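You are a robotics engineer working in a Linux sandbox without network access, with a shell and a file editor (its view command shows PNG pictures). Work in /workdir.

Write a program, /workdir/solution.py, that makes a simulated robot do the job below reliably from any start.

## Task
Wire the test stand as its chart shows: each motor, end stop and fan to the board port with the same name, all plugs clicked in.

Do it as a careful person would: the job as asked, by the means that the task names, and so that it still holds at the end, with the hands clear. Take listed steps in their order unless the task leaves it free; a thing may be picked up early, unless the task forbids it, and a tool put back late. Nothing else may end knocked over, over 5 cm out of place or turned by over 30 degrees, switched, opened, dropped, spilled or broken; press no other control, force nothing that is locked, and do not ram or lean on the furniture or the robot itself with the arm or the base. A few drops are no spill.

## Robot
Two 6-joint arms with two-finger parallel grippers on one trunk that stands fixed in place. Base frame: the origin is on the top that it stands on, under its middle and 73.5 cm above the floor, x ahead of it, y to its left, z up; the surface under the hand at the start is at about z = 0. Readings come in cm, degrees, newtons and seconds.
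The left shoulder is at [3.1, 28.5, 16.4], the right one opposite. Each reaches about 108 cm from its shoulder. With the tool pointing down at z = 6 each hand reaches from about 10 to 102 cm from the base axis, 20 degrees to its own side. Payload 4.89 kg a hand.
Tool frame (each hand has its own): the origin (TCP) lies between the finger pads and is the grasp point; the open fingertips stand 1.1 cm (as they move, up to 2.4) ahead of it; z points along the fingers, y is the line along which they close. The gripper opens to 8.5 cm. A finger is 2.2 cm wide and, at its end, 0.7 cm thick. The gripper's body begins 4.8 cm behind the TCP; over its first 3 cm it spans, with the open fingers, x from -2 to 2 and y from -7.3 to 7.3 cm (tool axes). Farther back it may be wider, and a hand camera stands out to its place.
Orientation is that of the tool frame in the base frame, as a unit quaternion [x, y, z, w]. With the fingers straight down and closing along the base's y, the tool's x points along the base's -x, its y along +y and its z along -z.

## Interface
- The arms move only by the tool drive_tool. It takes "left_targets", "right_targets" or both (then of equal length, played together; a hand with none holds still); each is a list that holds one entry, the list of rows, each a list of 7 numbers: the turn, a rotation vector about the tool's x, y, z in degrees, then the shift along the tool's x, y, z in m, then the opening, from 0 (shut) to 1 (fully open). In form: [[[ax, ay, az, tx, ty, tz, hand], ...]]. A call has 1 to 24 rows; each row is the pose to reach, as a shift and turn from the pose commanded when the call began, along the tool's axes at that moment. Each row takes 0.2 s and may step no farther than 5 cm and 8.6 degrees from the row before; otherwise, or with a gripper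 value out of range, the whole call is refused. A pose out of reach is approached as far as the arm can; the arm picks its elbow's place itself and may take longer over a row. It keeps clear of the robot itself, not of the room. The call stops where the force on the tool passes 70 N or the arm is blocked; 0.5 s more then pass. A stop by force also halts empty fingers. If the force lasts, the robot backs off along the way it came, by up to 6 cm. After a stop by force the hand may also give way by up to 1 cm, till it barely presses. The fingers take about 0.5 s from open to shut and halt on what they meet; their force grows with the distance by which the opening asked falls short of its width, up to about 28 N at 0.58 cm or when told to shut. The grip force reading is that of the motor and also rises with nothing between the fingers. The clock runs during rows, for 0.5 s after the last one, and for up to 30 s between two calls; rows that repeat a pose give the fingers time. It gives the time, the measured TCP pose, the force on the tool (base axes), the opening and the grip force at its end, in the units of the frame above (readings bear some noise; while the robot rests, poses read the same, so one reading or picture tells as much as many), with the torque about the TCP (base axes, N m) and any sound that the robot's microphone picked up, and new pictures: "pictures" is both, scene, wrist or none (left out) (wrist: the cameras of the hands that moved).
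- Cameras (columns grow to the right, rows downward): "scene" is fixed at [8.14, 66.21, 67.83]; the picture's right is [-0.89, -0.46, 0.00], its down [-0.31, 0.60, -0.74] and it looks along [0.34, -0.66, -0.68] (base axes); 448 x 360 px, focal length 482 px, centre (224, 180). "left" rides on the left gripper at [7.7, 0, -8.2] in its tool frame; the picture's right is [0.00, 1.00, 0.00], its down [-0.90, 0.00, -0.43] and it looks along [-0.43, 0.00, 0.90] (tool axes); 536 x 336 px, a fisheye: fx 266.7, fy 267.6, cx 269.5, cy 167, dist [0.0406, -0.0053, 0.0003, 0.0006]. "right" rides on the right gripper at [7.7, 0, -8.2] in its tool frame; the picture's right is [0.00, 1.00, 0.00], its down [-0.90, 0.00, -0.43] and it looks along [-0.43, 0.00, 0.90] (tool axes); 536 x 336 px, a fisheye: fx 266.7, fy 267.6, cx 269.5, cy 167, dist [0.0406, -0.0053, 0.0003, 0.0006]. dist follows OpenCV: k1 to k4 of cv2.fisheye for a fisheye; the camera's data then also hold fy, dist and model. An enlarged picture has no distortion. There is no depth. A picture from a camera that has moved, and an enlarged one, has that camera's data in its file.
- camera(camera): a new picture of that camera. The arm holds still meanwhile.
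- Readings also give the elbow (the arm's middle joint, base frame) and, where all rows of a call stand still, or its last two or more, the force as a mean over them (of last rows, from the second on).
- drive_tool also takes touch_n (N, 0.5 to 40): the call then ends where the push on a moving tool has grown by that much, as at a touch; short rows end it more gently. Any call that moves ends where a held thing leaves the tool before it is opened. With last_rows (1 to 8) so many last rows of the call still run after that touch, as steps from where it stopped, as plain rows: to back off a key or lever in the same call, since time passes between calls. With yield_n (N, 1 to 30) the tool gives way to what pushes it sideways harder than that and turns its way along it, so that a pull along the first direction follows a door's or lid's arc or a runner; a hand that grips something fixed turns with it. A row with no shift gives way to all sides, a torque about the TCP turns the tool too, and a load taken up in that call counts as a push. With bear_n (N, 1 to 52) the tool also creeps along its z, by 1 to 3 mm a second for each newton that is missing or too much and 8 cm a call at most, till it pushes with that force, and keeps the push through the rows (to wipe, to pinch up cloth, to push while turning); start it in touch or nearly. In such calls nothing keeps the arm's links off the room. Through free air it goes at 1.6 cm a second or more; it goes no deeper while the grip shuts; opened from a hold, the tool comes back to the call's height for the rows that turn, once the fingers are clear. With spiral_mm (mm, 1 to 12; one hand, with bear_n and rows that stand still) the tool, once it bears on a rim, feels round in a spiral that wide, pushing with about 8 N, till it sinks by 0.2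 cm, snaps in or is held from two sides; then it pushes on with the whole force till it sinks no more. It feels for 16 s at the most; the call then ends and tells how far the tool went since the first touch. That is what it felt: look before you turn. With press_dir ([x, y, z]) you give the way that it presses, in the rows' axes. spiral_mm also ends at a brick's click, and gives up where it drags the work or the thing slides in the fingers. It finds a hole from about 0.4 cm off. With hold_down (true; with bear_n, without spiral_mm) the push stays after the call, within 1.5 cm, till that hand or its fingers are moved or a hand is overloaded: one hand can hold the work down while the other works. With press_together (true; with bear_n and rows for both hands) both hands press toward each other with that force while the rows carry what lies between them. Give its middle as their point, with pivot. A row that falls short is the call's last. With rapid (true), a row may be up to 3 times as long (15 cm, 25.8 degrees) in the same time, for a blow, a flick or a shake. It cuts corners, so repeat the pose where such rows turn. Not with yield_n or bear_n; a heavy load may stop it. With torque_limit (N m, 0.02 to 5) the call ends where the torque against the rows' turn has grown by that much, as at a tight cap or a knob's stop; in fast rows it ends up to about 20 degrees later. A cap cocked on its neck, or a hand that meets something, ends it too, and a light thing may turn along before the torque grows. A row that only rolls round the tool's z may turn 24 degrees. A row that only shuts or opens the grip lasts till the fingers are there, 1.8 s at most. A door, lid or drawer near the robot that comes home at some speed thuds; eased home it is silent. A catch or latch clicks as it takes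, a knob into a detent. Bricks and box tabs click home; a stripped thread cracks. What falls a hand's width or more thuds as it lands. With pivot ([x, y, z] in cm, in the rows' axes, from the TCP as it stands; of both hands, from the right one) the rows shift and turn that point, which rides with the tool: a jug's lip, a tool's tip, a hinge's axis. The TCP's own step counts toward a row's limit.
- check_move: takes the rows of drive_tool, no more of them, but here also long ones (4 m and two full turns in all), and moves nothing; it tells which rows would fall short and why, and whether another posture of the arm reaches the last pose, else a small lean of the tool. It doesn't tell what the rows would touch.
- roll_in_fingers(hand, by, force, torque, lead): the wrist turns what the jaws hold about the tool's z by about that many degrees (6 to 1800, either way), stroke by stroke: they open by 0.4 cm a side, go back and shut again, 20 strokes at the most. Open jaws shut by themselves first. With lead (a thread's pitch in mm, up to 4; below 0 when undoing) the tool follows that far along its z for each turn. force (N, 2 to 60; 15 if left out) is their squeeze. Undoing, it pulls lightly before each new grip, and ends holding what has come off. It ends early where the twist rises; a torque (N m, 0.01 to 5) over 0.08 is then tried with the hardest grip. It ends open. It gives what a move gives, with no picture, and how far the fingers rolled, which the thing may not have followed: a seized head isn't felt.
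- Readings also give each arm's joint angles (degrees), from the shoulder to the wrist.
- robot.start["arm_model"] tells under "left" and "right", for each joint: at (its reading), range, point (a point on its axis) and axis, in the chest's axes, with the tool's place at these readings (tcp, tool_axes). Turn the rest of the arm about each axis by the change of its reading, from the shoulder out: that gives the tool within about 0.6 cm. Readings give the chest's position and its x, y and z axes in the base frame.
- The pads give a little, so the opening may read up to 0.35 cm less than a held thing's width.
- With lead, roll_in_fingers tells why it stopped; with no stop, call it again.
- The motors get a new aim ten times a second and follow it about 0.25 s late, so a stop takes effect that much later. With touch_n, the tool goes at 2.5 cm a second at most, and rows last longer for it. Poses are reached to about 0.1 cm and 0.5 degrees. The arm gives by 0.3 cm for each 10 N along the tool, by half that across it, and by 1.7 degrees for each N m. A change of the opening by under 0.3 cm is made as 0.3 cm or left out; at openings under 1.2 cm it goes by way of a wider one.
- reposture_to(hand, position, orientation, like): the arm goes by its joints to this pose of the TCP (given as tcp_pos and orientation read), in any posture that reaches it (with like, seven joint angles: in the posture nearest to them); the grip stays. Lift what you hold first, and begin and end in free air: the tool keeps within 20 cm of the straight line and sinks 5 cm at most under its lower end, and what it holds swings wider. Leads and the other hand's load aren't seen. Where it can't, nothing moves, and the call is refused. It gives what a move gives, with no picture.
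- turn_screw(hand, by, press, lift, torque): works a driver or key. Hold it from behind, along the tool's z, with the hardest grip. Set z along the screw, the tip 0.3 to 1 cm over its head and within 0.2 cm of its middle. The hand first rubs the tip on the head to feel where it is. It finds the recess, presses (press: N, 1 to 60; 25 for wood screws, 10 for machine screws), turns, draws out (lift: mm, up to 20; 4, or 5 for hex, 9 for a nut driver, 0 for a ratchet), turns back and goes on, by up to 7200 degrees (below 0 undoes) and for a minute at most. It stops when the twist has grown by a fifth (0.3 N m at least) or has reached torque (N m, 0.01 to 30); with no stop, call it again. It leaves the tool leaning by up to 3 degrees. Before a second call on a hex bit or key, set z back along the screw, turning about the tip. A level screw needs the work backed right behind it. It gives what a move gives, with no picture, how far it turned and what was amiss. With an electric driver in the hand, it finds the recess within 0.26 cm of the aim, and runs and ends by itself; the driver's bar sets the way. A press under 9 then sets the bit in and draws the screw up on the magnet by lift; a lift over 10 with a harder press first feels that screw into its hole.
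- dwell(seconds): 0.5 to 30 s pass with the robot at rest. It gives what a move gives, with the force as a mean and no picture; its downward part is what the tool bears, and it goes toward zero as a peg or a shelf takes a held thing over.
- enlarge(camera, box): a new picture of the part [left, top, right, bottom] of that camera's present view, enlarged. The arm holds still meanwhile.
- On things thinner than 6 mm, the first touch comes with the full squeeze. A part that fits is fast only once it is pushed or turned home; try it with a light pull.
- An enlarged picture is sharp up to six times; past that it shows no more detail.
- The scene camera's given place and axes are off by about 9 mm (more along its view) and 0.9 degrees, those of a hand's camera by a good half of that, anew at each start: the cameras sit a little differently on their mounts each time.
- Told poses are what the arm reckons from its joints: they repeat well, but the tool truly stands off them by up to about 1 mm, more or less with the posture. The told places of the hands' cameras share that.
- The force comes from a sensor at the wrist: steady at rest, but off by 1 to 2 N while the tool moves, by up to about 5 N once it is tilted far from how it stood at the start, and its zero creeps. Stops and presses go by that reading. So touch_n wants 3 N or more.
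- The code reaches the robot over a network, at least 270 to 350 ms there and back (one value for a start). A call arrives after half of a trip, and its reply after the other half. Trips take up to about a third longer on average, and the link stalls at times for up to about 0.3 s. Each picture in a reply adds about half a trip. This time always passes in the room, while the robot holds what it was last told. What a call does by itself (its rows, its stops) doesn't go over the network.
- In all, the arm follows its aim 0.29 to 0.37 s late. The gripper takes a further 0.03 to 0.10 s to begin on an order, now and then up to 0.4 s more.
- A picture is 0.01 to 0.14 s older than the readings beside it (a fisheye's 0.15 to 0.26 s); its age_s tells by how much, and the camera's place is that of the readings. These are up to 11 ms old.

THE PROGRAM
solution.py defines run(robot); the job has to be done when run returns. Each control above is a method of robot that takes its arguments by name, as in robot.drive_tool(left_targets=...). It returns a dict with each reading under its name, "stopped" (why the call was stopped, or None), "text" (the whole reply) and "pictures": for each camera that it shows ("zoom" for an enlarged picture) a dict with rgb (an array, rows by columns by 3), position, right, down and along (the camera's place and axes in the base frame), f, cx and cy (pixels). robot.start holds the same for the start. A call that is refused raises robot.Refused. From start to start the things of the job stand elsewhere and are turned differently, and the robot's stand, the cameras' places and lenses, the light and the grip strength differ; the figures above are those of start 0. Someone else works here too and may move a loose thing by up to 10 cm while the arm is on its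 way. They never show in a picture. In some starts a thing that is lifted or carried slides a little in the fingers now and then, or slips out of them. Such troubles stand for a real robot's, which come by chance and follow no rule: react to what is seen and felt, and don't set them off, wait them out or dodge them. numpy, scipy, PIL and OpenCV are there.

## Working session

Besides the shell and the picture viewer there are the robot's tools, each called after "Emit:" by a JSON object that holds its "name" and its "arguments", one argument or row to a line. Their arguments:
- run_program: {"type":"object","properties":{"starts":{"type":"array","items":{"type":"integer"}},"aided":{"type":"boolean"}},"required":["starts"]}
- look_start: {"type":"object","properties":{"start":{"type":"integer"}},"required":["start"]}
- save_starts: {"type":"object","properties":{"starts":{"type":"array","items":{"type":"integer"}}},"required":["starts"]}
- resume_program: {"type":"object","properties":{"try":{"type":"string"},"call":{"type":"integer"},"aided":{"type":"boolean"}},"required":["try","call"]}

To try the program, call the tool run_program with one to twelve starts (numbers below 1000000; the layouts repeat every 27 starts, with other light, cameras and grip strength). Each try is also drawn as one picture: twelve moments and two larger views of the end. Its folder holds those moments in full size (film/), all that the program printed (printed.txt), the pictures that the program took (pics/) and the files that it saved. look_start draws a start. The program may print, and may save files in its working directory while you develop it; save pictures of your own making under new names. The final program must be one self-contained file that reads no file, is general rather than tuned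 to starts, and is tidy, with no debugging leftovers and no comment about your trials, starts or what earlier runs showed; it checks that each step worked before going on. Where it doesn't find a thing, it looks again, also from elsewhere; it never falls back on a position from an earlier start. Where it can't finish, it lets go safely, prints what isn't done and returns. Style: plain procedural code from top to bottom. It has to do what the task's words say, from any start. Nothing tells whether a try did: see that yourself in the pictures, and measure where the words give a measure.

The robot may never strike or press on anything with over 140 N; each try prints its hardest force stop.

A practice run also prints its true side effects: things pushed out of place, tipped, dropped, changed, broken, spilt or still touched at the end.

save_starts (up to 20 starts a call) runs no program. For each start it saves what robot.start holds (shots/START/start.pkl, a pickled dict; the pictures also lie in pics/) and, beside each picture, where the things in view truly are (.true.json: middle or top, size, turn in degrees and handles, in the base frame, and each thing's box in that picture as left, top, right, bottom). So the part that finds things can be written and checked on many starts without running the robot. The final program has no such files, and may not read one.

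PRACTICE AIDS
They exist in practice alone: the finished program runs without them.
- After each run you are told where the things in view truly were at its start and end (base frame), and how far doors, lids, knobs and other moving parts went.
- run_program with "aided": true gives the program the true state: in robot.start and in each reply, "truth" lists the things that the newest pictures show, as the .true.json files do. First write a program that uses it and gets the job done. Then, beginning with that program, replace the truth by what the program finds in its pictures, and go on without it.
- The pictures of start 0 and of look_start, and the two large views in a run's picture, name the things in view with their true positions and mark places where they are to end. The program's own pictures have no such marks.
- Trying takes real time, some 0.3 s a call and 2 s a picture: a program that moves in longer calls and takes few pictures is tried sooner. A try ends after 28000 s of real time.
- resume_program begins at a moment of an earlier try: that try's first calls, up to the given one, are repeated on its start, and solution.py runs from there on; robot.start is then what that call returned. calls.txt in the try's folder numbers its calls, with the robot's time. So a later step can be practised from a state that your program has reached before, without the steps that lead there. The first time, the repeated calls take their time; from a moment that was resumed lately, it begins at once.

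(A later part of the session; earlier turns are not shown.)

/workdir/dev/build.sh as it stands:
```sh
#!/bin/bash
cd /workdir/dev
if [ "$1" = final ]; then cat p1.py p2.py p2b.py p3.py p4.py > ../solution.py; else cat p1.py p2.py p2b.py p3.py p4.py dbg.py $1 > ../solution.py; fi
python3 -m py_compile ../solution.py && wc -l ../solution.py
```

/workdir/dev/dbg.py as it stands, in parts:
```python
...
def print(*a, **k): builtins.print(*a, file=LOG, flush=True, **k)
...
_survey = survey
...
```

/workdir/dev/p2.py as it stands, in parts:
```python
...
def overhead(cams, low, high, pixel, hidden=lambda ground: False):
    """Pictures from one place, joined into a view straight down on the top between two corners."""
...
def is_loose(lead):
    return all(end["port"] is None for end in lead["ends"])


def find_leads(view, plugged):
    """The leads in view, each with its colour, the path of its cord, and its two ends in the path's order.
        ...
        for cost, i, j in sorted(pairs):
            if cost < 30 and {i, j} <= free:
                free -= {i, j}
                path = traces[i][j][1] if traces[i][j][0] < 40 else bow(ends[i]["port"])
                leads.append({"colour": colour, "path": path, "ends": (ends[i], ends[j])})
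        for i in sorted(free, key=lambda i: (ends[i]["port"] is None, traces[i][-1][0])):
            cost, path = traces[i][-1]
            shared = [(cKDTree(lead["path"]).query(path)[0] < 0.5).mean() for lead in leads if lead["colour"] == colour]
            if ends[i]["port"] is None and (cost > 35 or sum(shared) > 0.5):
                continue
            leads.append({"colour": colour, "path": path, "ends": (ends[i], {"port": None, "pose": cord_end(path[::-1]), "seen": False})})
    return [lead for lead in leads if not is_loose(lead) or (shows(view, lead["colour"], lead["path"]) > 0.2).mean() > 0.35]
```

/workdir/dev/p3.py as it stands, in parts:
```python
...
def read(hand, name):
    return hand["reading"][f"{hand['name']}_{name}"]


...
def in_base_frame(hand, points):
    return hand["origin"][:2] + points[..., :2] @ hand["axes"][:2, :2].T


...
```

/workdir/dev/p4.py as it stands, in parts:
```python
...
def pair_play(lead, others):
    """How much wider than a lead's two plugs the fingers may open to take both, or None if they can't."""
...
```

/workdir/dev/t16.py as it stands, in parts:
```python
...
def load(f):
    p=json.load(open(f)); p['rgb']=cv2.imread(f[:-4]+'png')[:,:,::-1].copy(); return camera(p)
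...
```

```bash
cd /workdir; sed -n 1,340p dev/p4.py
```

```text
# ---------------------------------------------------------------- picking up

def survey(hand, plugged, aside):
    """A view of the side of the top that this hand serves, and the leads in it."""
    def robot_body(ground):
        x, y = np.moveaxis(in_base_frame(hand, ground), -1, 0)
        return (x < 16.5) & (abs(y) > 31) | (x < 7) & (abs(y) < 9)

    axes = tool_axes(0, -13)
    place = np.array([-17.5, -(14 + aside) * hand["side"], 46])
    move(hand, rise(hand, 14), *turning(hand, (place - axes @ CAMERA_PLACE, axes)), opening=FULL_OPENING)
    cams = [look(hand, column, 108, 216) for column in (174, 364)]
    view = overhead(cams, (-42, place[1] - 38), (2, place[1] + 38), 0.08, robot_body)
    return view, find_leads(view, plugged)


def look_closely(hand, colour, *poses):
    """A close view of some plugs and their poses there, or None if one has gone."""
    middle, axes = np.mean(poses, 0)[:2], tool_axes(np.clip(poses[0][2], -45, 45), -5)
    move(hand, (np.array([max(middle[0], -22), middle[1], 25]) - axes @ CAMERA_PLACE, axes))
    view = overhead([look_at(hand, np.array([*middle, 0]), 130)], middle - 7, middle + 7, 0.04)
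    poses, qualities = zip(*[fit_plug(view, colour, pose, 0.8 / len(poses)) for pose in poses])
    return (view, *poses) if min(qualities) > 0.45 else None


def pinch_pose(point, yaw, lean, clearance):
    """The tool's pose with the fingertips over a point and their lowest corner so far above the top."""
    axes = tool_axes(yaw, lean)
    tip = np.array([*point[:2], clearance + FINGER_WIDTH / 2 * abs(np.sin(np.radians(lean)))])
    return tip - FINGERTIP * axes[:, 2], axes


def plug_pinch(pose, clearance=0.14):
    return pinch_pose(placed(pose, np.array([-0.35, 0, 0]))[0], pose[2], LEAN, clearance)


def raised(pose, height):
    return pose[0] + height * UP, pose[1]


def clears_stand(pose):
    """Whether the fingers, the knuckles, the camera and the wrist keep off the stand and its chart."""
    parts = (((-1.1, 1.1), 1.9, FINGERTIP), ((-1.5, 1.5), 4.0, -1.5), ((-2, 2), 6.5, -4.8), ((4, 10), 3, -6.7), ((-6, 6), 6, -24))
    x, y, z = (pose[0] + np.array([[x, y, z] for xs, half, z in parts for x in xs for y in (-half, half)]) @ pose[1].T).T
    return bool(((x < -0.7) | (x < 4) & (z > np.where(abs(y) < 11, 7, 11))).all())


def can_pinch(hand, *poses):
    return all(map(clears_stand, poses)) and in_reach(hand, raised(poses[0], 12), *poses, raised(poses[-1], 12))


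def pinch(hand, pose, opening, short):
    """Comes down on a pose and shuts the fingers. Gives the width held, or 0 if they were stopped more than `short` above it."""
    if not move(hand, rise(hand, 14), *turning(hand, raised(pose, 12)), raised(pose, 3.5), opening=opening):
        return 0.0
    trim(hand, *raised(pose, 3.5))
    if not move(hand, pose, touch_n=4) and hand["aim"][0][2] > pose[0][2] + short:
        return 0.0
    move(hand, opening=0)
    return read(hand, "gripper_width")


def let_go(hand):
    """Opens the fingers and lifts them clear, giving way to a cord that clings to them."""
    narrow = np.clip(read(hand, "gripper_width") + 0.9, 1.5, FULL_OPENING)
    move(hand, opening=narrow)
    for opening in (narrow, max(narrow, 4.0)):
        for _ in range(3):
            if shift(hand, np.array([-0.2, 0, 2.6]), opening=opening, touch_n=4):
                break
            way = 2.5 * unit(force(hand) * [1, 1, 0.5])
            shift(hand, np.array([min(way[0], -2.5 - hand["aim"][0][0]), *way[1:]]), touch_n=4)
    move(hand, rise(hand, 14))


def take_plug(hand, view, pose, opening=2.3):
    """Gives the width held, and the grip: the plug's middle in the tool's frame, and the lean that holds it level."""
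    beside = placed(pose, lattice(np.arange(-1.6, 1.0, 0.15), (-1.8, -1.6, -1.4, -1.2, -1.0, 1.0, 1.2, 1.4, 1.6, 1.8), (-0.4,)))
    width = pinch(hand, plug_pinch(pose, 0.42 if shows(view, "thing", beside).max() > 0.75 else 0.14), opening, 0.5)
    place, axes = tool_pose(hand)
    return width, ((np.array([*pose[:2], BODY[2]]) - place) @ axes * [1, 0, 1], LEAN)


def holding(grip, centre, yaw=0.0, roll=0.0):
    """The tool's pose that puts the held plug level at a place and heading."""
    axes = tool_axes(yaw, grip[1], roll)
    return np.array(centre) - axes @ grip[0], axes


def set_down(hand, grip):
    place, axes = hand["aim"]
    shift(hand, (BODY[2] + 0.15 - (place + axes @ grip[0])[2]) * UP, touch_n=4)


def free_spot(view, near):
    """A bare place on the top close to a point."""
    spots = lattice(np.arange(-20, -6.5), near[1] + np.arange(-6, 6.5), [0])[0]
    clutter = sample(cv2.GaussianBlur(view["maps"]["thing"], (0, 0), 1.5 / view["pixel"]), project(view, spots))
    return spots[(clutter + 0.008 * np.linalg.norm(spots[:, :2] - near, axis=1)).argmin(), :2]


def roll_over(hand, grip, pose, way):
    """Tips a plug that was taken on its side, so that it falls flat when it is let go."""
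    for roll, x in itertools.product((52 * way, -52 * way), (pose[0], pose[0] - 5)):
        upright, tipped = holding(grip, [x, pose[1], 3.0], pose[2]), holding(grip, [x, pose[1], 2.0], pose[2], roll)
        if clears_stand(tipped) and in_reach(hand, upright, tipped, raised(tipped, 14)):
            return move(hand, rise(hand, upright[0][2]), upright, raised(tipped, 1), tipped, touch_n=5)
    return False


# ---------------------------------------------------------------- plugging in

def nose_depth(hand, grip):
    place, axes = tool_pose(hand)
    return (place + axes @ grip[0])[0] + NOSE_END


def line_up(hand, colour, grip, port):
    """Holds a plug just before a port and looks at both. Gives the grip as it is seen and the port's mouth, or None."""
    for _ in range(3):
        trim(hand, *holding(grip, [-NOSE_END - STAND_OFF, port, PORT_Z]))
        place, axes = tool_pose(hand)
        cam = look(hand, 269, 235, 120)
        pose, quality = fit_held(cam, colour, place + axes @ grip[0])
        lean = grip[1] + pose[3] - 2
        if quality < 0.6 or not -4 < lean < 40:
            return None
        settled = abs(max(lean, 4) - grip[1]) < 5
        grip = (pose[:3] + 0.035 * UP - place) @ axes, max(lean, 4)
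        if settled:
            mouth, shown = fit_port(cam, colour, port)
            return grip, mouth if shown > 0.45 else np.array([0, port, PORT_Z])
    return None


def push_on(hand, grip, hardest):
    """Pushes a plug on in short steps and eases off. Gives "clicked", "blocked" at the mouth, "stuck" inside, or "nothing"."""
    heard(hand, "snap")
    depths, outcome = 2 * [nose_depth(hand, grip)], None
    while outcome is None:
        shift(hand, np.array([0.25, 0, 0]), pace=0.5)
        depths.append(nose_depth(hand, grip))
        push = -force(hand)[0]
        if heard(hand, "snap"):
            outcome = "clicked"
        elif push > 17 and depths[-1] < min(0.45, depths[-3] + 0.08):
            outcome = "blocked"
        elif push > hardest or depths[-1] > 1.25 or len(depths) > 20:
            outcome = "stuck" if push > 15 else "nothing"
    shift(hand, np.array([force(hand)[0] / STIFFNESS, 0, 0]))
    return outcome


def press_home(hand, port):
    """Presses on the back of the plug in a port with the fingers astride its cord. Gives whether it sits home."""
    place, axes = plug_pinch(np.array([-BODY[0], port, 0]), PORT_Z - BODY[2] + 0.14)
    corner = np.array([-FINGER_WIDTH / 2, 0, FINGERTIP])
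    behind = place - [2.9, 0, 0], axes
    move(hand, rise(hand, 14), raised(behind, 5), opening=2.0)
    move(hand, behind, touch_n=4)
    move(hand, opening=1.0)
    grip = corner + [BODY[0], 0, 0] @ axes, LEAN
    move(hand, (place - [1.7, 0, 0], axes), pace=1.0, touch_n=4)
    outcome = push_on(hand, grip, 42)
    home = outcome == "clicked" or outcome == "stuck" and nose_depth(hand, grip) > 0.6
    shift(hand, np.array([-0.6, 0, 0]))
    let_go(hand)
    return home


def insert(hand, colour, grip, port):
    """From just before a port, pushes the held plug in. Gives how that went, and the grip."""
    outcome = "blocked"
    for dither in (0, 0.1, -0.15):
        lined = line_up(hand, colour, grip, port)
        if lined is None:
            break
        grip, mouth = lined
        before = holding(grip, mouth + [-NOSE_END - 0.3, 0, dither])
        move(hand, before, pace=0.5, touch_n=4)
        trim(hand, *before)
        outcome = push_on(hand, grip, 32)
        if outcome != "blocked":
            break
        grip = grip[0] - [nose_depth(hand, grip) - 0.05, 0, 0] @ before[1], grip[1]
        shift(hand, np.array([-STAND_OFF, 0, 0]), pace=1.0)
    return outcome, grip


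def plug_in(hand, view, end, port, route, way):
    """Takes a loose plug along a route to a port. Gives whether it clicked in; if not, it is laid down again."""
    close = look_closely(hand, end["colour"], end["pose"])
    if close is None:
        return False
    width, grip = take_plug(hand, *close)
    outcome = None
    if abs(width - 2 * BODY[1]) < 0.08:
        stops = [raised(hand["aim"], 4)] + [holding(grip, [*point, 4.6]) for point in route]
        stops += [holding(grip, [-5, port, 4.2]), holding(grip, [-NOSE_END - STAND_OFF, port, PORT_Z])]
        spot = None
        if move(hand, *stops, touch_n=7) and read(hand, "gripper_width") > 1:
            outcome, grip = insert(hand, end["colour"], grip, port)
            spot = free_spot(view, (-10, port))
        if outcome not in ("clicked", "stuck") and read(hand, "gripper_width") > 1:
            if spot is not None:
                move(hand, holding(grip, [-5, port, PORT_Z]), holding(grip, [*spot, 4]), touch_n=12)
            set_down(hand, grip)
    elif width > 1:
        roll_over(hand, grip, close[1], way)
    let_go(hand)
    return outcome == "clicked" or outcome == "stuck" and press_home(hand, port)


# ---------------------------------------------------------------- making room

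def depth_in(points, outlines):
    """How far points lie inside the deepest of some outlines; below 0 outside of them all."""
    depth = np.full(points.shape[:-1], -99.0)
    for outline in outlines:
        sides = ConvexHull(outline[:, :2]).equations
        depth = np.maximum(depth, -(points[..., :2] @ sides[:, :2].T + sides[:, 2]).max(-1))
    return depth


def distance(points, others):
    return cKDTree(others).query(points)[0]


def plug_points(ends):
    poses = np.array([end["pose"] for end in ends if end["port"] is None] + [[99.0, 0, 0]])
    return placed(poses, lattice((-1, 0, 1, 1.7), (-0.55, 0.55), (0,))).reshape(-1, 3)[:, :2]


def finely(path):
    return np.linspace(path[:-1], path[1:], 5, endpoint=False).transpose(1, 0, 2).reshape(-1, 3)


def covered(view, lead, other):
    """For each millimetre along a lead's cord, whether another lead lies over it there; of two alike, whether they meet."""
    fine = finely(lead["path"])
    apart = np.minimum(distance(fine, finely(other["path"])), distance(fine[:, :2], plug_points(other["ends"])) - 0.3)
    if other["colour"] == lead["colour"]:
        return apart < 0.3
    own, others = (shows(view, which["colour"], fine) for which in (lead, other))
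    return (apart < 0.4) & (own < 0.5 * others) & (others > 0.35)


def cord_points(leads):
    return np.vstack([np.full((1, 2), 99.0)] + [lead["path"][:, :2] for lead in leads])


def loose_ends(view, leads):
    """Each loose plug with its lead, its cord's path from there, the lead's other end, and what else lies about."""
    ends = []
    for lead in leads:
        others = [other for other in leads if other is not lead]
        around = {"cords": cord_points(others), "anchored": cord_points(itertools.filterfalse(is_loose, others)),
                  "plugs": plug_points([end for other in others for end in other["ends"]])}
        under = np.any([covered(view, lead, other) & is_loose(other) for other in others] + [finely(lead["path"])[:, 2] < 0], 0)
        for way in (1, -1):
            (end, partner), path = lead["ends"][::way], lead["path"][::way]
            if end["port"] is None:
                ends.append(dict(end, **around, lead=lead, colour=lead["colour"], path=path[:, :2], partner=partner,
                                 free=0.1 * np.argmax(np.r_[under[::way], True])))
    return ends


def hemmed_in(end):
    """Whether a cord crosses a loose plug, or another plug lies where the fingers must go."""
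    def within(points, half_length, half_width):
        return (abs((points - end["pose"][:2]) @ turn("z", end["pose"][2])[:2, :2]) < [half_length, half_width]).all(1).any()

    return (within(np.vstack([end["cords"], end["path"][10:]]), 1.8, 0.8)
            or within(np.vstack([end["plugs"], plug_points([end["partner"]])]), 1.7, 1.85))


def off_robot(hand, points):
    """How far points are from the robot's trunk and from its arms' feet."""
    feet = [(hand["robot"].start["arm_model"][name]["point"][0][:2], 10.5) for name in SIDE] + [((0, 0), 7)]
    return np.min([np.linalg.norm(in_base_frame(hand, points) - place, axis=-1) - radius for place, radius in feet], 0)


def out_of_reach(hand, points):
    """Whether plugs at these points would be hard to get at, with the camera behind them."""
    x, y = in_base_frame(hand, points).T
    return ((points[:, 0] > -6) | (x < 13) | (abs(points[:, 1]) > 35) | (abs(y) > 10 + 1.05 * x)
            | (off_robot(hand, points - [10, 0]) < 2.5))


def place_cost(hand, end, points, keep_off):
    """How bad it would be for a plug to lie at these points."""
    return (15 * ramp(depth_in(points, keep_off), -3.5, 0) + 12 * out_of_reach(hand, points)
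            + 5 * ramp(distance(points, end["cords"]), 3.0, 1.5) + 7 * ramp(distance(points, end["plugs"]), 3.5, 2.0))


def move_cost(hand, end, moves, keep_off):
    """What each (x, y, twist) of a lead's end costs, wherever it is pinched; that counts in the lead's other plug."""
    pose, partner, steps = end["pose"], end["partner"], moves[:, :2]
    length, backward = np.linalg.norm(steps, axis=1), unit(end["path"][20] - pose[:2])
    cost = (0.12 * length + 3 * ramp(length, 5, 2) + 20 * (length < 2) + 6 * ramp(abs(wrap(pose[2] + moves[:, 2])), 45, 150)
            + 0.02 * abs(moves[:, 2]) + 8 * ramp(steps @ backward, end["free"] - 2, end["free"] + 3))
    if partner["port"] is None:
        apart, legs = partner["pose"][:2] - pose[:2], end["path"][-21] - end["path"][20]
        across = unit(legs - legs @ backward * backward)
        other = partner["pose"][:2] + (np.linalg.norm(apart) < 8) * np.outer(steps @ backward, backward)
        cost += 0.4 * place_cost(hand, end, other, keep_off) + 6 * np.maximum(steps @ across - (apart @ across - 3.0), 0)
    return cost


def cord_grip(end, k):
    """Where to pinch the k-th point of a cord's path: a little off its middle, if a finger must get in beside another cord."""
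    path = end["path"]
    along, others = unit(path[k - 2] - path[k + 2]), np.vstack([end["cords"], path[k + 9:]])
    away = path[k] - others[np.linalg.norm(others - path[k], axis=1).argmin()]
    aside = 0.3 * (np.linalg.norm(away) < 1.7) * unit(away - away @ along * along)
    return np.array([*(path[k] + aside), np.degrees(np.arctan2(along[1], along[0]))])


def grip_cost(view, end, k, grip, opening):
    """What speaks against pinching a lead at the k-th point of its path, which lies at `grip`; 0 stands for the plug."""
    room = np.outer((-1, 1), opening / 2 + np.array([0, 0.35, 0.7])).ravel()
    fingers = placed(grip, lattice(np.arange(-1.3, 1.4, 0.2), room, (-0.4,)))
    crowded = shows(view, "thing", fingers).max() + shows(view, "unseen", fingers).max()
    if k == 0:
        return 2 * crowded + 99 * (hemmed_in(end) or not end["seen"])
    path = end["path"]
    shown = shows(view, end["colour"], np.c_[path[k - 2:k + 3], np.full(5, CORD_RADIUS)]).mean()
    neighbour = distance(path[k - 2:k + 3], np.vstack([end["cords"], path[k + 9:]])).min()
    return 0.5 + 0.06 * k + 8 * crowded + 6 * ramp(shown, 0.5, 0.2) + 8 * ramp(neighbour, 1.1, 0.7)


def plan_drag(hand, view, end, keep_off, tried):
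    """Where to pinch a plug or its cord, and where to take it so that the plug lies free and outside some outlines.

    Gives the cheapest plan that is in reach, or None.
    """
    path, pose, port = end["path"], end["pose"], end["partner"]["port"]
    twists = (0,) if abs(pose[2]) < 75 else (0, -35, 35, -70, 70)
```

```bash
cd /workdir; sed -n 340,660p dev/p4.py; cat dev/x4.py
```

```text
    twists = (0,) if abs(pose[2]) < 75 else (0, -35, 35, -70, 70)
    moves = np.array(list(itertools.product(np.arange(-22.5, 9.1, 1.5), np.arange(-10.5, 10.6, 1.5), twists)))
    steps, turns = moves[:, :2], turn("z", moves[:, 2:])[:, :2, :2]
    length, shares = np.linalg.norm(steps, axis=1), np.linspace(0.1, 1, 10)[:, None, None]
    common, plans = move_cost(hand, end, moves, keep_off), []
    for k in (0, *range(4, 35, 2)):
        grip, opening = (cord_grip(end, k), 1.5) if k else (pose, 2.3)
        plug = grip[:2] + steps + turns @ (pose - grip)[:2]
        fingers_way, plug_way = grip[:2] + shares * steps, pose[:2] + shares * (plug - pose[:2])
        cost = (common + place_cost(hand, end, plug, keep_off) + grip_cost(view, end, k, grip, opening)
                + 0.002 * k * abs(moves[:, 2]) + 0.012 * k * np.linalg.norm(steps - length[:, None] * unit((grip - pose)[:2]), axis=1)
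                + 12 * (distance(fingers_way, end["anchored"]) < 1.3).any(0) + 5 * (distance(plug_way, end["cords"]) < 0.7)[2:].any(0)
                + length * (0.2 * (distance(fingers_way, end["cords"]) < 1.3) + 0.4 * (distance(fingers_way, end["plugs"]) < 1.8)
                            + 0.3 * (distance(plug_way, end["plugs"]) < 1.2)).mean(0)
                + sum(2 + 3 * past["failed"] for past in tried if past["colour"] == end["colour"] and abs(past["k"] - k) < 4))
        if port is not None:
            cost += 10 * np.maximum(np.linalg.norm(fingers_way[-1] - [-3, port], axis=1) - (CORD_LENGTH - k / 2 - 6), 0)
        plans += [{"cost": cost[i], "colour": end["colour"], "k": k, "grip": grip, "move": moves[i], "opening": opening}
                  for i in np.argsort(cost)[:3]]
    for plan in sorted(plans, key=lambda plan: plan["cost"]):
        grip, clearance = plan["grip"], 0.04 if plan["k"] else 0.4
        for facing in sorted(wrap(grip[2] + np.array([0, 180])), key=abs):
            poses = pinch_pose(grip, facing, 0, clearance), pinch_pose(grip + plan["move"], facing + plan["move"][2], 0, clearance + 0.1)
            if plan["cost"] < 60 and can_pinch(hand, *poses):
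                return dict(plan, poses=poses)
    return None


def drag(hand, plan, lift):
    """Pinches a cord or a plug and draws it over the top. Gives whether it got there."""
    start, end = plan["poses"]
    held = pinch(hand, start, plan["opening"], 1.25) > 0.1
    arrived = held and move(hand, raised(start, lift), raised(end, lift), touch_n=4)
    if held and not arrived:
        back = (start[0] - hand["aim"][0]) * [1, 1, 0]
        shift(hand, min(np.linalg.norm(back), 3) * unit(back))
    if held:
        shift(hand, (end[0][2] - hand["aim"][0][2]) * UP, touch_n=4)
    let_go(hand)
    return arrived


# ---------------------------------------------------------------- laying the leads apart

def lies_on(view, upper, lower):
    """Whether one lead lies over another anywhere. Of two alike, only one that is plugged in is taken to."""
    return covered(view, lower, upper).any() and (upper["colour"] != lower["colour"] or not is_loose(upper))


def pair_pose(first, second):
    """The pose midway between two plugs, and how far the second is from the first along it, across it and in heading."""
    twist = wrap(second[2] - first[2])
    pose = np.array([*(first + second)[:2] / 2, wrap(first[2] + twist / 2)])
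    return pose, abs(np.array([*((second - first)[:2] @ turn("z", pose[2])[:2, :2]), twist]))


def pair_play(lead, others):
    """How much wider than a lead's two plugs the fingers may open to take both, or None if they can't."""
    pose, apart = pair_pose(*(end["pose"] for end in lead["ends"]))
    along, across = abs((plug_points([end for other in others for end in other["ends"]]) - pose[:2]) @ turn("z", pose[2])[:2, :2]).T
    room = across[along < 1.9].min(initial=99) - apart[1] / 2 - BODY[1] - FINGER_THICKNESS
    side_by_side = all(end["seen"] for end in lead["ends"]) and (apart < [1.1, 5.8, 35]).all()
    return min(2 * room, 1.2) if side_by_side and room > 0.25 else None


def footprint(lead):
    """Points along a loose lead from nose to nose."""
    first, last = (placed(end["pose"], np.array([[NOSE_END, 0, 0], [0, 0, 0]]))[0] for end in lead["ends"])
    return np.vstack([first, lead["path"][np.linspace(0, len(lead["path"]) - 1, 22).astype(int)], last[::-1]])[:, :2]


def plugs_of(points):
    return points[..., [0, 1, -2, -1], :]


def gap(first, second):
    """The least distance between two sets of points; one of them may be a stack of sets."""
    return (distance(first, second) if second.ndim == 2 else distance(second, first)).min(-1)


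def clash(first, goal, later):
    """How much a lead hinders one that is wired before it and then ends up at a goal; all as footprints."""
    swept = np.concatenate([first + share * (goal - first) for share in (0.25, 0.5, 0.75, 1)], -2)
    return (10 * ramp(gap(first, later), 2.4, 1.0) + 5 * ramp(gap(plugs_of(first), plugs_of(later)), 4.5, 2.2)
            + 4 * ramp(gap(swept, plugs_of(later)), 2.8, 0.8) + 2 * ramp(gap(swept, later), 1.5, 0.5))


def weigh_berths(hand, view, lead, job, bows):
    """A lead's footprint as it lies and at each place that it might be carried to, with those places and their own costs."""
    points, (pose, _) = footprint(lead), pair_pose(*(end["pose"] for end in lead["ends"]))
    berth = np.array(BERTHS[abs(job)]) * [1, np.sign(job)]
    poses = np.array([pose, *itertools.product(np.arange(-28, -6.9, 1.5), berth[1] + np.arange(-15, 15.1, 1.5), range(-36, 37, 12))])
    points = poses[:, None, :2] + (points - pose[:2]) @ turn("z", poses[:, 2:] - pose[2])[:, :2, :2].transpose(0, 2, 1)
    astray = (out_of_reach(hand, poses[:, :2]) | (off_robot(hand, points).min(1) < 1.5) | (abs(points[..., 1]).max(1) > 38)
              | (shows(view, "unseen", np.insert(points, 2, 0, axis=2)).mean(1) > 0.1))
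    costs = (12 * ramp(depth_in(plugs_of(points), bows).max(1), -2, 0.3) + 2 * ramp(depth_in(points, bows).max(1), -1, 1)
             + 0.1 * np.linalg.norm(poses[:, :2] - berth, axis=1) + 0.02 * abs(poses[:, 2]))
    costs[1:] += 4 + 50 * astray[1:]
    return {"lead": lead, "job": job, "poses": poses, "points": points, "costs": costs}


def best_carries(queue, moved, depth, known):
    """The gain of the best few carries, and those as (lead's number in the queue, its place's number)."""
    best = 0, []
    for k, item in enumerate(queue):
        if depth and item["play"] and k not in moved and item["below"] <= moved.keys():
            costs = item["costs"].copy()
            for j, other in enumerate(queue):
                key, points = (k, j, moved.get(j, 0)), other["points"][moved.get(j, 0)]
                if j != k and key not in known:
                    known[key] = clash(item["points"], item["goal"], points) if k < j else clash(points, other["goal"], item["points"])
                costs += known.get(key, 0) * queue[min(j, k)]["weight"]
            place = 1 + costs[1:].argmin()
            gain, later = best_carries(queue, {**moved, k: place}, depth - 1, known)
            best = max(best, (0.95 * gain + costs[0] - costs[place], [(k, place)] + later))
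    return best


def plan_carry(hand, view, leads, jobs, plugged, bows, carried):
    """The next lead to lift off the others or out of their way, with the place for it; or None."""
    queue, left = [], list(leads)
    for job in jobs + [y * hand["side"] for y in BERTHS]:
        lead = lead_for(job, left, plugged)
        if lead is not None and is_loose(lead):
            left = [other for other in left if other is not lead]
            queue.append(weigh_berths(hand, view, lead, job, bows + [bow(item["job"]) for item in queue if item["job"] in jobs]))
    for item in queue:
        lead, job = item["lead"], item["job"]
        others = [other for other in leads if other is not lead]
        port = natural_port({"path": lead["path"][:, :2]}, job)
        item["goal"] = bow(port)[np.linspace(0, 64, item["points"].shape[1]).astype(int), :2]
        item["below"] = {next((j for j, it in enumerate(queue) if it["lead"] is other), -1) for other in others if lies_on(view, other, lead)}
        item["play"] = pair_play(lead, others) if job in jobs or (lead["path"][:, 1] * hand["side"]).min() < 4 else None
        item["weight"] = 1.0 if job in jobs else 0.3
        item["costs"][1:] += 3 * carried.count(job)
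    known = {}
    for _ in range(12):
        carries = best_carries(queue, {}, 3, known)[1]
        if not carries:
            return None
        item, place = queue[carries[0][0]], carries[0][1]
        if not can_pinch(hand, plug_pinch(item["poses"][0])):
            item["play"] = None
        elif can_pinch(hand, plug_pinch(item["poses"][place])):
            return dict(item, goal=item["poses"][place])
        else:
            item["costs"][1:] += 50 * (np.linalg.norm((item["poses"][1:] - item["poses"][place]) / [3, 3, 20], axis=1) < 1)
    return None


def carry(hand, plan):
    """Takes a lead by both plugs, tilts its loop up, and lays it down at its new place. Gives whether it got there."""
    lead, goal = plan["lead"], plan["goal"]
    close = look_closely(hand, lead["colour"], *(end["pose"] for end in lead["ends"]))
    if close is None:
        return False
    pose, apart = pair_pose(*close[1:])
    width, grip = take_plug(hand, close[0], pose, min(apart[1] + 2 * BODY[1] + plan["play"], FULL_OPENING))
    tilted, short_of_goal = (grip[0], LEAN - 22), placed(goal, np.array([-1.0, 0, 0]))[0]
    arrived = abs(width - 4 * BODY[1]) < 0.3 and move(
        hand, holding(grip, [*pose[:2], 2], pose[2]), holding(tilted, [*pose[:2], 7], pose[2]),
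        holding(tilted, [*short_of_goal[:2], 7], goal[2]), holding(grip, [*goal[:2], 2], goal[2]), touch_n=6)
    if read(hand, "gripper_width") > 1 and width > 1:
        set_down(hand, grip)
    let_go(hand)
    return arrived


# ---------------------------------------------------------------- the job

def natural_port(end, job):
    """Of a job's two ports, the one that this plug reaches without putting a loop in its cord."""
    x, y = (end["path"] - end["path"][0]).T
    return (min if x[:-1] @ y[1:] < y[:-1] @ x[1:] else max)(job, MATE[job])


def lead_for(job, leads, plugged):
    """The lead that is begun for a job, else the loose one that lies nearest to where it is wanted, else None."""
    side, colour = np.sign(job), dict(PORTS)[job]
    if {job, MATE[job]} & plugged:
        return next((lead for lead in leads if any(end["port"] in (job, MATE[job]) for end in lead["ends"])), None)
    jobs = [y for y in BOARD_Y if y * side > 0 and dict(PORTS)[y] == colour and not {y, MATE[y]} & plugged]
    loose = [lead for lead in leads if is_loose(lead) and lead["colour"] == colour]
    loose = sorted(loose, key=lambda lead: -side * lead["path"][:, 1].mean())[:len(jobs)]
    return loose[0 if abs(job) == max(map(abs, jobs)) else -1] if loose else None


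def buried(end, bows):
    """Whether a plug of a loose lead lies among the bows."""
    return is_loose(end["lead"]) and depth_in(end["pose"][:2], bows) > -1


def trouble(hand, end, bows, tried):
    """What speaks against taking a plug where it lies; 0 if nothing does."""
    pose = end["pose"]
    return (4 * (not end["seen"]) + 2 * hemmed_in(end) + 1.2 * buried(end, bows) + 8 * (not can_pinch(hand, plug_pinch(pose)))
            + 0.6 * sum(past["k"] == 0 and np.linalg.norm((past["grip"] - pose)[:2]) < 1.5 for past in tried))


def next_plug(hand, ends, job, bows, tried):
    """Of a lead's loose ends the one to go on with, its port, its trouble, and the end that is to blame for that."""
    ways = []
    for end in ends:
        own = trouble(hand, end, bows, tried)
        if end["partner"]["port"] is not None:
            return end, MATE[end["partner"]["port"]], own, end
        other, port = next(other for other in ends if other is not end), natural_port(end, job)
        others = 1.2 * buried(other, bows)
        spread = (other["pose"][1] - port) * np.sign(MATE[port] - port)
        ways.append((own + 4 * ramp(spread, 12, -2), end, port, max(own, others), end if own >= others else other))
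    return min(ways, key=lambda way: way[0])[1:]


def plan_route(hand, end, port, bows):
    """Points over which a plug is carried, so that the other one of its lead doesn't get caught in the bows."""
    x, y = end["pose"][:2]
    routes = [[(-8, port)]]
    if is_loose(end["lead"]):
        ahead = max(-12 - x, 0)
        lane = end["partner"]["pose"][:2] + np.outer(np.linspace(0, ahead + 3, 6), [1, 0])
        if depth_in(lane, bows).max() < -1.5:
            routes.insert(0, [(x + ahead, y), (-9, port)])
        else:
            routes = [[(turn_x, port)] for turn_x in (-16, -13, -10.5) if turn_x > x] + routes
    for route in routes[:-1]:
        if in_reach(hand, *[raised(plug_pinch(np.array([*point, 0])), 4) for point in route]):
            return route
    return routes[-1]


def make_way(hand, view, leads, ends, jobs, plugged, bows, tried):
    """A plan to draw back a plug that lies where the next job's lead has to go, or None."""
    taken = [lead_for(job, leads, plugged) for job in jobs]
    sweeps = [np.vstack([bow(job)] + ([] if lead is None else [lead["path"]])) for job, lead in zip(jobs, taken)]
    for end in sorted(ends, key=lambda end: -end["pose"][0]):
        place = end["pose"][:2]
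        in_the_way = depth_in(place, sweeps[:1]) > 0.3 or depth_in(place, [bow(jobs[0])]) > -1.5
        if in_the_way and end["seen"] and is_loose(end["lead"]) and end["lead"] is not taken[0] and not buried(end, bows):
            before = next((k for k, lead in enumerate(taken) if lead is end["lead"]), len(taken))
            plan = plan_drag(hand, view, end, bows + sweeps[:before], tried)
            if plan and plan["cost"] < 13:
                return plan
    return None


def set_free(hand, view, culprit, ends, bows, tried):
    """A plan to draw a plug that can't be taken, or the plug beside it, to a better place; or None."""
    near = [end for end in ends if end is culprit or hemmed_in(culprit) and np.linalg.norm((end["pose"] - culprit["pose"])[:2]) < 2.6]
    plans = [plan_drag(hand, view, end, bows if is_loose(end["lead"]) else [], tried) for end in near]
    return min(filter(None, plans), key=lambda plan: plan["cost"], default=None)


def wire_side(hand, plugged):
    """Wires the half of the stand across from this hand's arm, making room where that is needed."""
    order = [-y * hand["side"] for y in BERTHS]
    tries, cleared, tried, carried = dict.fromkeys(order, 0), dict.fromkeys(order, 0), [], []
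    for _ in range(70):
        if heard(hand, "pop"):
            plugged -= {y for y in sorted(plugged) if y * hand["side"] < 2 and not press_home(hand, y)}
        jobs = sorted([job for job in order if not {job, MATE[job]} <= plugged and tries[job] < 20],
                      key=lambda job: (tries[job] // 10, not {job, MATE[job]} & plugged))
        if not jobs:
            return
        job, count = jobs[0], tries[jobs[0]] % 10
        view, leads = survey(hand, plugged, (0, 0, 0, 5, 0, 0, -5, 0, 0, -20)[count])
        if "pop" in hand["sounds"]:
            continue
        ends, lead = loose_ends(view, leads), lead_for(job, leads, plugged)
        bows = [other["path"] for other in leads if all(end["port"] is not None for end in other["ends"])]
        own = [end for end in ends if end["lead"] is lead]
        if not own:
            tries[job] += 3
            continue
        if is_loose(lead) and cleared[job] < 8:
            cleared[job] += 1
            plan = plan_carry(hand, view, leads, jobs, plugged, bows, carried)
            if plan:
                carry(hand, plan)
                carried.append(plan["job"])
                continue
            plan = make_way(hand, view, leads, ends, jobs, plugged, bows, tried)
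            if plan:
                tried.append(dict(plan, failed=not drag(hand, plan, 2)))
                continue
        tries[job] += 1
        end, port, risk, culprit = next_plug(hand, own, job, bows, tried)
        failures = sum(past["failed"] for past in tried)
        plan = set_free(hand, view, culprit, ends, bows, tried) if risk > 0.7 + 0.2 * (count + failures) else None
        if plan:
            tried.append(dict(plan, failed=not drag(hand, plan, 2 if count < 5 else 5)))
        elif risk < 4 and plug_in(hand, view, end, port, plan_route(hand, end, port, bows), (-1) ** failures):
            plugged.add(port)
            tries[job], tried, carried = 0, [], []
        else:
            tried.append({"colour": end["colour"], "k": 0, "grip": end["pose"], "failed": True})


def run(robot):
    hands = [new_hand(robot, name) for name in SIDE]
    plugged, stand = set(), None
    for hand, idle in 2 * (hands[::-1], hands):
        if all(y in plugged for y, _ in PORTS if y * hand["side"] < 0):
            continue
        park(idle)
        unpark(hand)
        stand = find_stand(hand) if stand is None else stand
        if stand is None:
            continue
        if not hand["measured"]:
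            stand = measure_stand(hand, stand)
        if hand["measured"]:
            wire_side(hand, plugged)
        move(hand, rise(hand, 30), opening=FULL_OPENING)
    missing = [name for name, y in zip(CHART, BOARD_Y) if not {y, MATE[y]} <= plugged]
    print("Not wired: " + ", ".join(missing) if missing else "All leads are wired and clicked in.")

def snap(hand, name):
    cam = camera(hand['robot'].start['pictures']['scene'])
    place = tool_pose(hand)[0]
    p = project(cam, hand['origin'] + hand['axes'] @ (place * [1, 1, 0.45] - [4, 0, 0]))
    c = np.clip(p, 110, [338, 250])
    keep(camera(hand['robot'].enlarge(camera='scene', box=[int(v) for v in (c[0]-110, c[1]-110, c[0]+110, c[1]+110)])['pictures']['zoom']), name)
def run(robot):
    try:
        left, hand = [new_hand(robot, name) for name in SIDE]
        park(left)
        measure_stand(hand, find_stand(hand))
        for n in range(2):
            view, leads = survey(hand, set(), 0)
            mine = [l for l in leads if l['path'][:, 1].mean() > 0]
            ends = loose_ends(view, leads)
            woven = [l for l in mine if any(o is not l and covered(view, l, o).any() and covered(view, o, l).any() for o in leads)]
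            print('   woven', [l['colour'] for l in woven])
            pool = woven or [l for l in mine if any(o is not l and covered(view, l, o).any() for o in leads)] or mine
            end = max([e for e in ends if any(e['lead'] is l for l in pool) and not hemmed_in(e)], key=lambda e: e['free'])
            print('   peel', end['colour'], end['pose'], end['free'])
            width, grip = take_plug(hand, *look_closely(hand, end['colour'], end['pose']))
            s = 1 if natural_port(end, 1.6) > 5 else -1
            over = end['path'][min(int(end['free'] * 2), 50)]
            up = np.array([*(0.5 * over + 0.5 * end['pose'][:2]), 0]) + [4, 0, 0]
            move(hand, raised(hand['aim'], 4), holding(grip, up + 20 * UP), touch_n=5)
            snap(hand, 'up')
            move(hand, holding(grip, up + 33 * UP), touch_n=5)
            snap(hand, 'up')
            y = end['path'][:, 1].mean()
            move(hand, holding(grip, [-10, y, 33]))
            move(hand, holding(grip, [-10, y, 20]), holding(grip, [-7, y + 7 * s, 6]), holding(grip, [-5, y + 8 * s, 0.8]), touch_n=5)
            let_go(hand)
        survey(hand, set(), 0)
    except Exception: print(traceback.format_exc())
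```

```bash
cd /workdir/dev; cat t17.py; cat firsts17.txt; ./build.sh; cat t18.py; cat surv.py
```

```text
# offline: carry planner on saved surveys, whole planned sequence drawn
import pickle,sys,time,glob
from multiprocessing import Pool
exec(''.join(open(f'/workdir/dev/p{k}.py').read() for k in (1,2,'2b',3,4)))
np.set_printoptions(suppress=True,precision=1,linewidth=170)
class R:
    start=pickle.load(open('/workdir/shots/5/start.pkl','rb'))
    def check_move(self,**k): return {'text':'every row is in reach'}
def picture_of(cams, view):
    im = np.zeros(view['ground'].shape, np.uint8)
    for cam in cams[::-1]:
        px = project(cam, view['ground']); m = in_picture(cam, px)
        im[m] = sample(cam['rgb'], px)[m]
    return im[:, :, ::-1].copy()
_bc=best_carries; G={}
def best_carries(queue,moved,depth,known):
    r=_bc(queue,moved,depth,known); G.update(queue=queue,r=r); return r
def one(a):
    r,s,n=a.split(':'); d=pickle.load(open(f'../runs/{int(r):03d}_start{s}/{int(n):03d}_survey.pkl','rb')); t=time.time()
    hand=new_hand(R(),d['name']); hand['origin'],hand['axes']=d['origin'],d['axes']
    def robot_body(ground):
        x, y = np.moveaxis(in_base_frame(hand, ground), -1, 0)
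        return (x < 16.5) & (abs(y) > 31) | (x < 7) & (abs(y) < 9)
    view=overhead(*d['args'],robot_body); plugged=d['plugged']; leads=find_leads(view,plugged); t1=time.time()
    im=picture_of(d['args'][0],view)
    def px(p): return tuple(project(view, np.array([*p[:2], 0.2])).round().astype(int).tolist())
    for l in leads:
        for p in project(view, l['path'])[::2]: cv2.circle(im, tuple(p.round().astype(int)), 1, (255, 255, 0), -1)
    order=[-y * hand["side"] for y in BERTHS]
    jobs=sorted([job for job in order if not {job, MATE[job]} <= plugged],key=lambda job: not {job, MATE[job]} & plugged)
    bows=[o["path"] for o in leads if all(e["port"] is not None for e in o["ends"])]
    plan=plan_carry(hand,view,leads,jobs,plugged,bows,[]); Q=G['queue']
    for n,(k,i) in enumerate(G['r'][1]):
        c={'red':(160,0,255),'yellow':(200,255,255),'black':(255,0,0)}[Q[k]['lead']['colour']]
        cv2.polylines(im,[np.array([px(p) for p in Q[k]['points'][i]])],False,c,2); cv2.arrowedLine(im,px(Q[k]['poses'][0]),px(Q[k]['poses'][i]),c,1,tipLength=.1)
        cv2.putText(im,str(n+1),px(Q[k]['poses'][i]+[4,0,0]),0,0.8,c,2)
    txt=f"{a} g{G['r'][0]:.0f} "+' '.join(f"{q['job']}"+('' if q['play'] else 'x')+''.join(f"<{Q[j]['job'] if j>=0 else '?'}" for j in q['below']) for q in Q)+f' t{t1-t:.0f}+{time.time()-t1:.0f}'
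    i=im[30:,130:-130]; g=np.percentile(i[100:400],70); i=(255*((i/g*0.62).clip(0,1))).astype(np.uint8)
    i=cv2.resize(i,None,fx=.53,fy=.53,interpolation=cv2.INTER_AREA); cv2.putText(i,a,(3,14),0,0.5,(255,0,0),2); return i,txt
with Pool(2) as p: ims,txts=zip(*p.map(one,sys.argv[1:]))
print('\n'.join(txts))
H=min(i.shape[0] for i in ims);W=min(i.shape[1] for i in ims);ims=[i[:H,:W] for i in ims]; cols=4
while len(ims)%cols: ims.append(ims[0]*0)
cv2.imwrite('/workdir/v/a.png',np.vstack([np.hstack(ims[k:k+cols]) for k in range(0,len(ims),cols)]))
17:1:1
17:1:54
17:3:1
17:3:28
17:4:1
17:4:30
17:6:1
17:6:37
17:7:1
17:7:47
17:8:1
17:8:28
17:10:1
17:10:28
17:11:1
17:11:27
17:12:1
17:12:28
17:13:1
17:13:53
17:14:1
17:14:27
17:15:1
1460 ../solution.py
import pickle,sys,time,glob
from multiprocessing import Pool
exec(open('t17.py').read().split('_bc=')[0])
def one(a):
    r,s,n=a.split(':'); d=pickle.load(open(f'../runs/{int(r):03d}_start{s}/{int(n):03d}_survey.pkl','rb'))
    def robot_body(ground):
        x, y = np.moveaxis(in_base_frame(d, ground), -1, 0)
        return (x < 16.5) & (abs(y) > 31) | (x < 7) & (abs(y) < 9)
    view=overhead(*d['args'],robot_body); leads=find_leads(view,d['plugged']); im=picture_of(d['args'][0],view); out=[]
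    im=(255*((im/np.percentile(im[100:400],70)*0.62).clip(0,1))).astype(np.uint8)
    for A,B in itertools.combinations(filter(is_loose,leads),2):
        dd=distance(A['path'],finely(B['path']))
        if dd.min()<0.45 and A['colour']!=B['colour'] and A['path'][:,1].mean()*SIDE[d['name']]<8:
            c=project(view,A['path'][dd<dd.min()+.15].mean(0)); i=cv2.resize(cv2.getRectSubPix(im,(80,80),tuple(c.tolist())),None,fx=2,fy=2,interpolation=cv2.INTER_CUBIC)
            cv2.putText(i,a[3:],(3,14),0,0.45,(255,0,0),1)
            cv2.putText(i,A['colour'][0]*int(lies_on(view,A,B))+B['colour'][0]*int(lies_on(view,B,A)) or '-',(3,150),0,0.8,(255,255,255),2); out.append(i)
    return out
with Pool(2) as p: ims=sum(p.map(one,sys.argv[1:]),[])
cols=8
while len(ims)%cols: ims.append(ims[0]*0)
cv2.imwrite('/workdir/v/a.png',np.vstack([np.hstack(ims[k:k+cols]) for k in range(0,len(ims),cols)]))
import sys,glob,cv2,numpy as np
# surv.py RUNDIR '[ids]' [RUNDIR ids ...]
a=sys.argv[1:]; cols=4; sc=0.55; fs=[]
for d,idx in zip(a[::2],a[1::2]):
    idx=eval(idx); g=sorted(glob.glob(f'/workdir/runs/{d}/*_survey.jpg'))
    fs+=g[idx] if isinstance(idx,slice) else [f for f in g if int(f.split('/')[-1][:3]) in idx]
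ims=[]
for f in fs:
    i=cv2.imread(f)[30:,150:-150]
    g=np.percentile(i[100:400],70); i=(255*((i/g*0.62).clip(0,1))).astype(np.uint8)
    i=cv2.resize(i,None,fx=sc,fy=sc,interpolation=cv2.INTER_AREA); cv2.putText(i,f.split('/')[-2].split('start')[1]+':'+f.split('/')[-1][:3],(3,14),0,0.5,(255,0,0),2); ims.append(i)
H=min(i.shape[0] for i in ims);W=min(i.shape[1] for i in ims);ims=[i[:H,:W] for i in ims]
while len(ims)%cols: ims.append(ims[0]*0)
cv2.imwrite('/workdir/v/a.png',np.vstack([np.hstack(ims[k:k+cols]) for k in range(0,len(ims),cols)]))
```

```bash
cd /workdir/dev; cat > t19.py <<'EOF'
import pickle,sys
exec(open('t17.py').read().split('_bc=')[0])
for a in sys.argv[1:]:
    r,s,n=a.split(':'); d=pickle.load(open(f'../runs/{int(r):03d}_start{s}/{int(n):03d}_survey.pkl','rb'))
    def robot_body(ground):
        x, y = np.moveaxis(in_base_frame(d, ground), -1, 0)
        return (x < 16.5) & (abs(y) > 31) | (x < 7) & (abs(y) < 9)
    view=overhead(*d['args'],robot_body); leads=find_leads(view,d['plugged'])
    print(a)
    for l in leads: print('  ',l['colour'],[(e['port'],e['pose'],e['seen']) for e in l['ends']],l['path'][:,1].mean().round(1), pair_play(l,[o for o in leads if o is not l]) if is_loose(l) else '')
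EOF
python3 t19.py 17:7:1; python3 t17.py 17:7:1 17:1:1 17:6:1 17:13:1 17:15:1 17:12:1 17:6:37 17:12:28
```

```text
17:7:1
   black [(None, array([-12.1,   3.1, -15. ]), True), (None, array([-11.1,   6.9, -15. ]), True)] 6.9 1.2
   black [(None, array([-10.1,  -4.4,  26.5]), True), (None, array([-11.9,  -1.1,  26.5]), True)] -7.3 1.2
   black [(None, array([-9.6, 33.3, 21.5]), True), (None, array([-8.3, 29.8, 20. ]), True)] 28.3 1.2
   red [(None, array([-13. , -13.5,  -5. ]), True), (None, array([-12.1,  -9.8,  -1.5]), True)] -10.7 1.2
   red [(None, array([-5.7, 14.5, 18.5]), True), (None, array([-4.4, 10.9, 18. ]), True)] 10.0 1.2
   red [(None, array([  -7. ,   47.2, -102. ]), True), (None, array([-5.7, 51.7, 67. ]), False)] 45.7 None
   yellow [(None, array([-11.7,  22.5, -10. ]), True), (None, array([-12.2,  18.7, -10. ]), True)] 21.7 1.2
   yellow [(None, array([ -7.6, -21.6,  -5. ]), True), (None, array([ -7.2, -17.8,  -5. ]), True)] -18.8 1.2
17:7:1 g7 1.6 8.0 4.8 11.2x -1.6<-11.2 -8.0x -11.2x t2+2
17:1:1 g19 1.6<11.2 8.0 4.8 11.2<1.6 -1.6x -8.0x -4.8x -11.2x t3+1
17:6:1 g38 1.6 8.0 4.8 11.2<8.0 -1.6 -8.0x<-11.2 -11.2x<-8.0 t2+4
17:13:1 g67 1.6 8.0<1.6<11.2 4.8 11.2<1.6 -1.6 -8.0x -11.2x t2+3
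17:15:1 g59 1.6 8.0 4.8 11.2 -1.6 -8.0x -11.2x t2+5
17:12:1 g61 1.6 8.0<4.8 4.8<8.0 11.2 -1.6 -8.0x<-11.2 -11.2x<-8.0 t2+2
17:6:37 g0 -1.6x<? -8.0<-11.2 -4.8 -11.2<-8.0 t2+0
17:12:28 g0 -1.6 -8.0<-11.2 -4.8 -11.2<-8.0 t2+1
```

View /workdir/v/a.png

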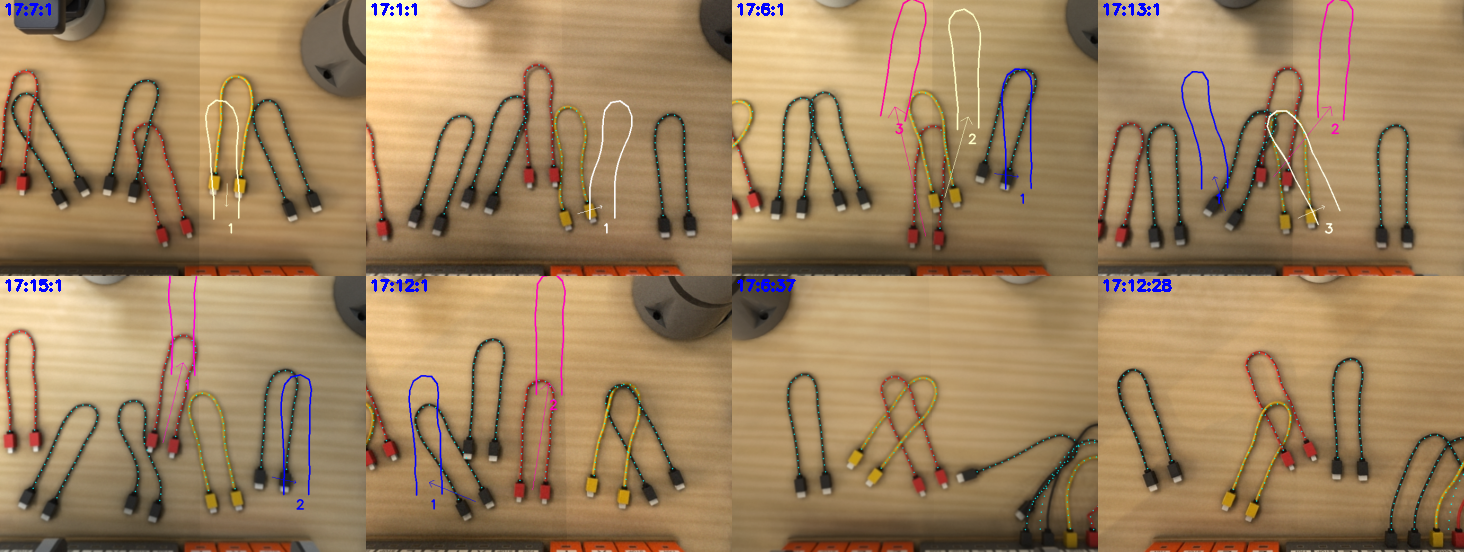

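```bash
cd /workdir/dev; python3 - <<'EOF'
s=open('p2.py').read()
s=s.replace("""            if ends[i]["port"] is None and (cost > 35 or sum(shared) > 0.5):
""","""            if ends[i]["port"] is None and (cost > 35 or sum(shared) > 0.5 or abs(path[:, 1].mean()) > 38):
""")
open('p2.py','w').write(s)
EOF
python3 t19.py 17:7:1; ./build.sh
```

```text
17:7:1
   black [(None, array([-12.1,   3.1, -15. ]), True), (None, array([-11.1,   6.9, -15. ]), True)] 6.9 1.2
   black [(None, array([-10.1,  -4.4,  26.5]), True), (None, array([-11.9,  -1.1,  26.5]), True)] -7.3 1.2
   black [(None, array([-9.6, 33.3, 21.5]), True), (None, array([-8.3, 29.8, 20. ]), True)] 28.3 1.2
   red [(None, array([-13. , -13.5,  -5. ]), True), (None, array([-12.1,  -9.8,  -1.5]), True)] -10.7 1.2
   red [(None, array([-5.7, 14.5, 18.5]), True), (None, array([-4.4, 10.9, 18. ]), True)] 10.0 1.2
   yellow [(None, array([-11.7,  22.5, -10. ]), True), (None, array([-12.2,  18.7, -10. ]), True)] 21.7 1.2
   yellow [(None, array([ -7.6, -21.6,  -5. ]), True), (None, array([ -7.2, -17.8,  -5. ]), True)] -18.8 1.2
1460 ../solution.py
```

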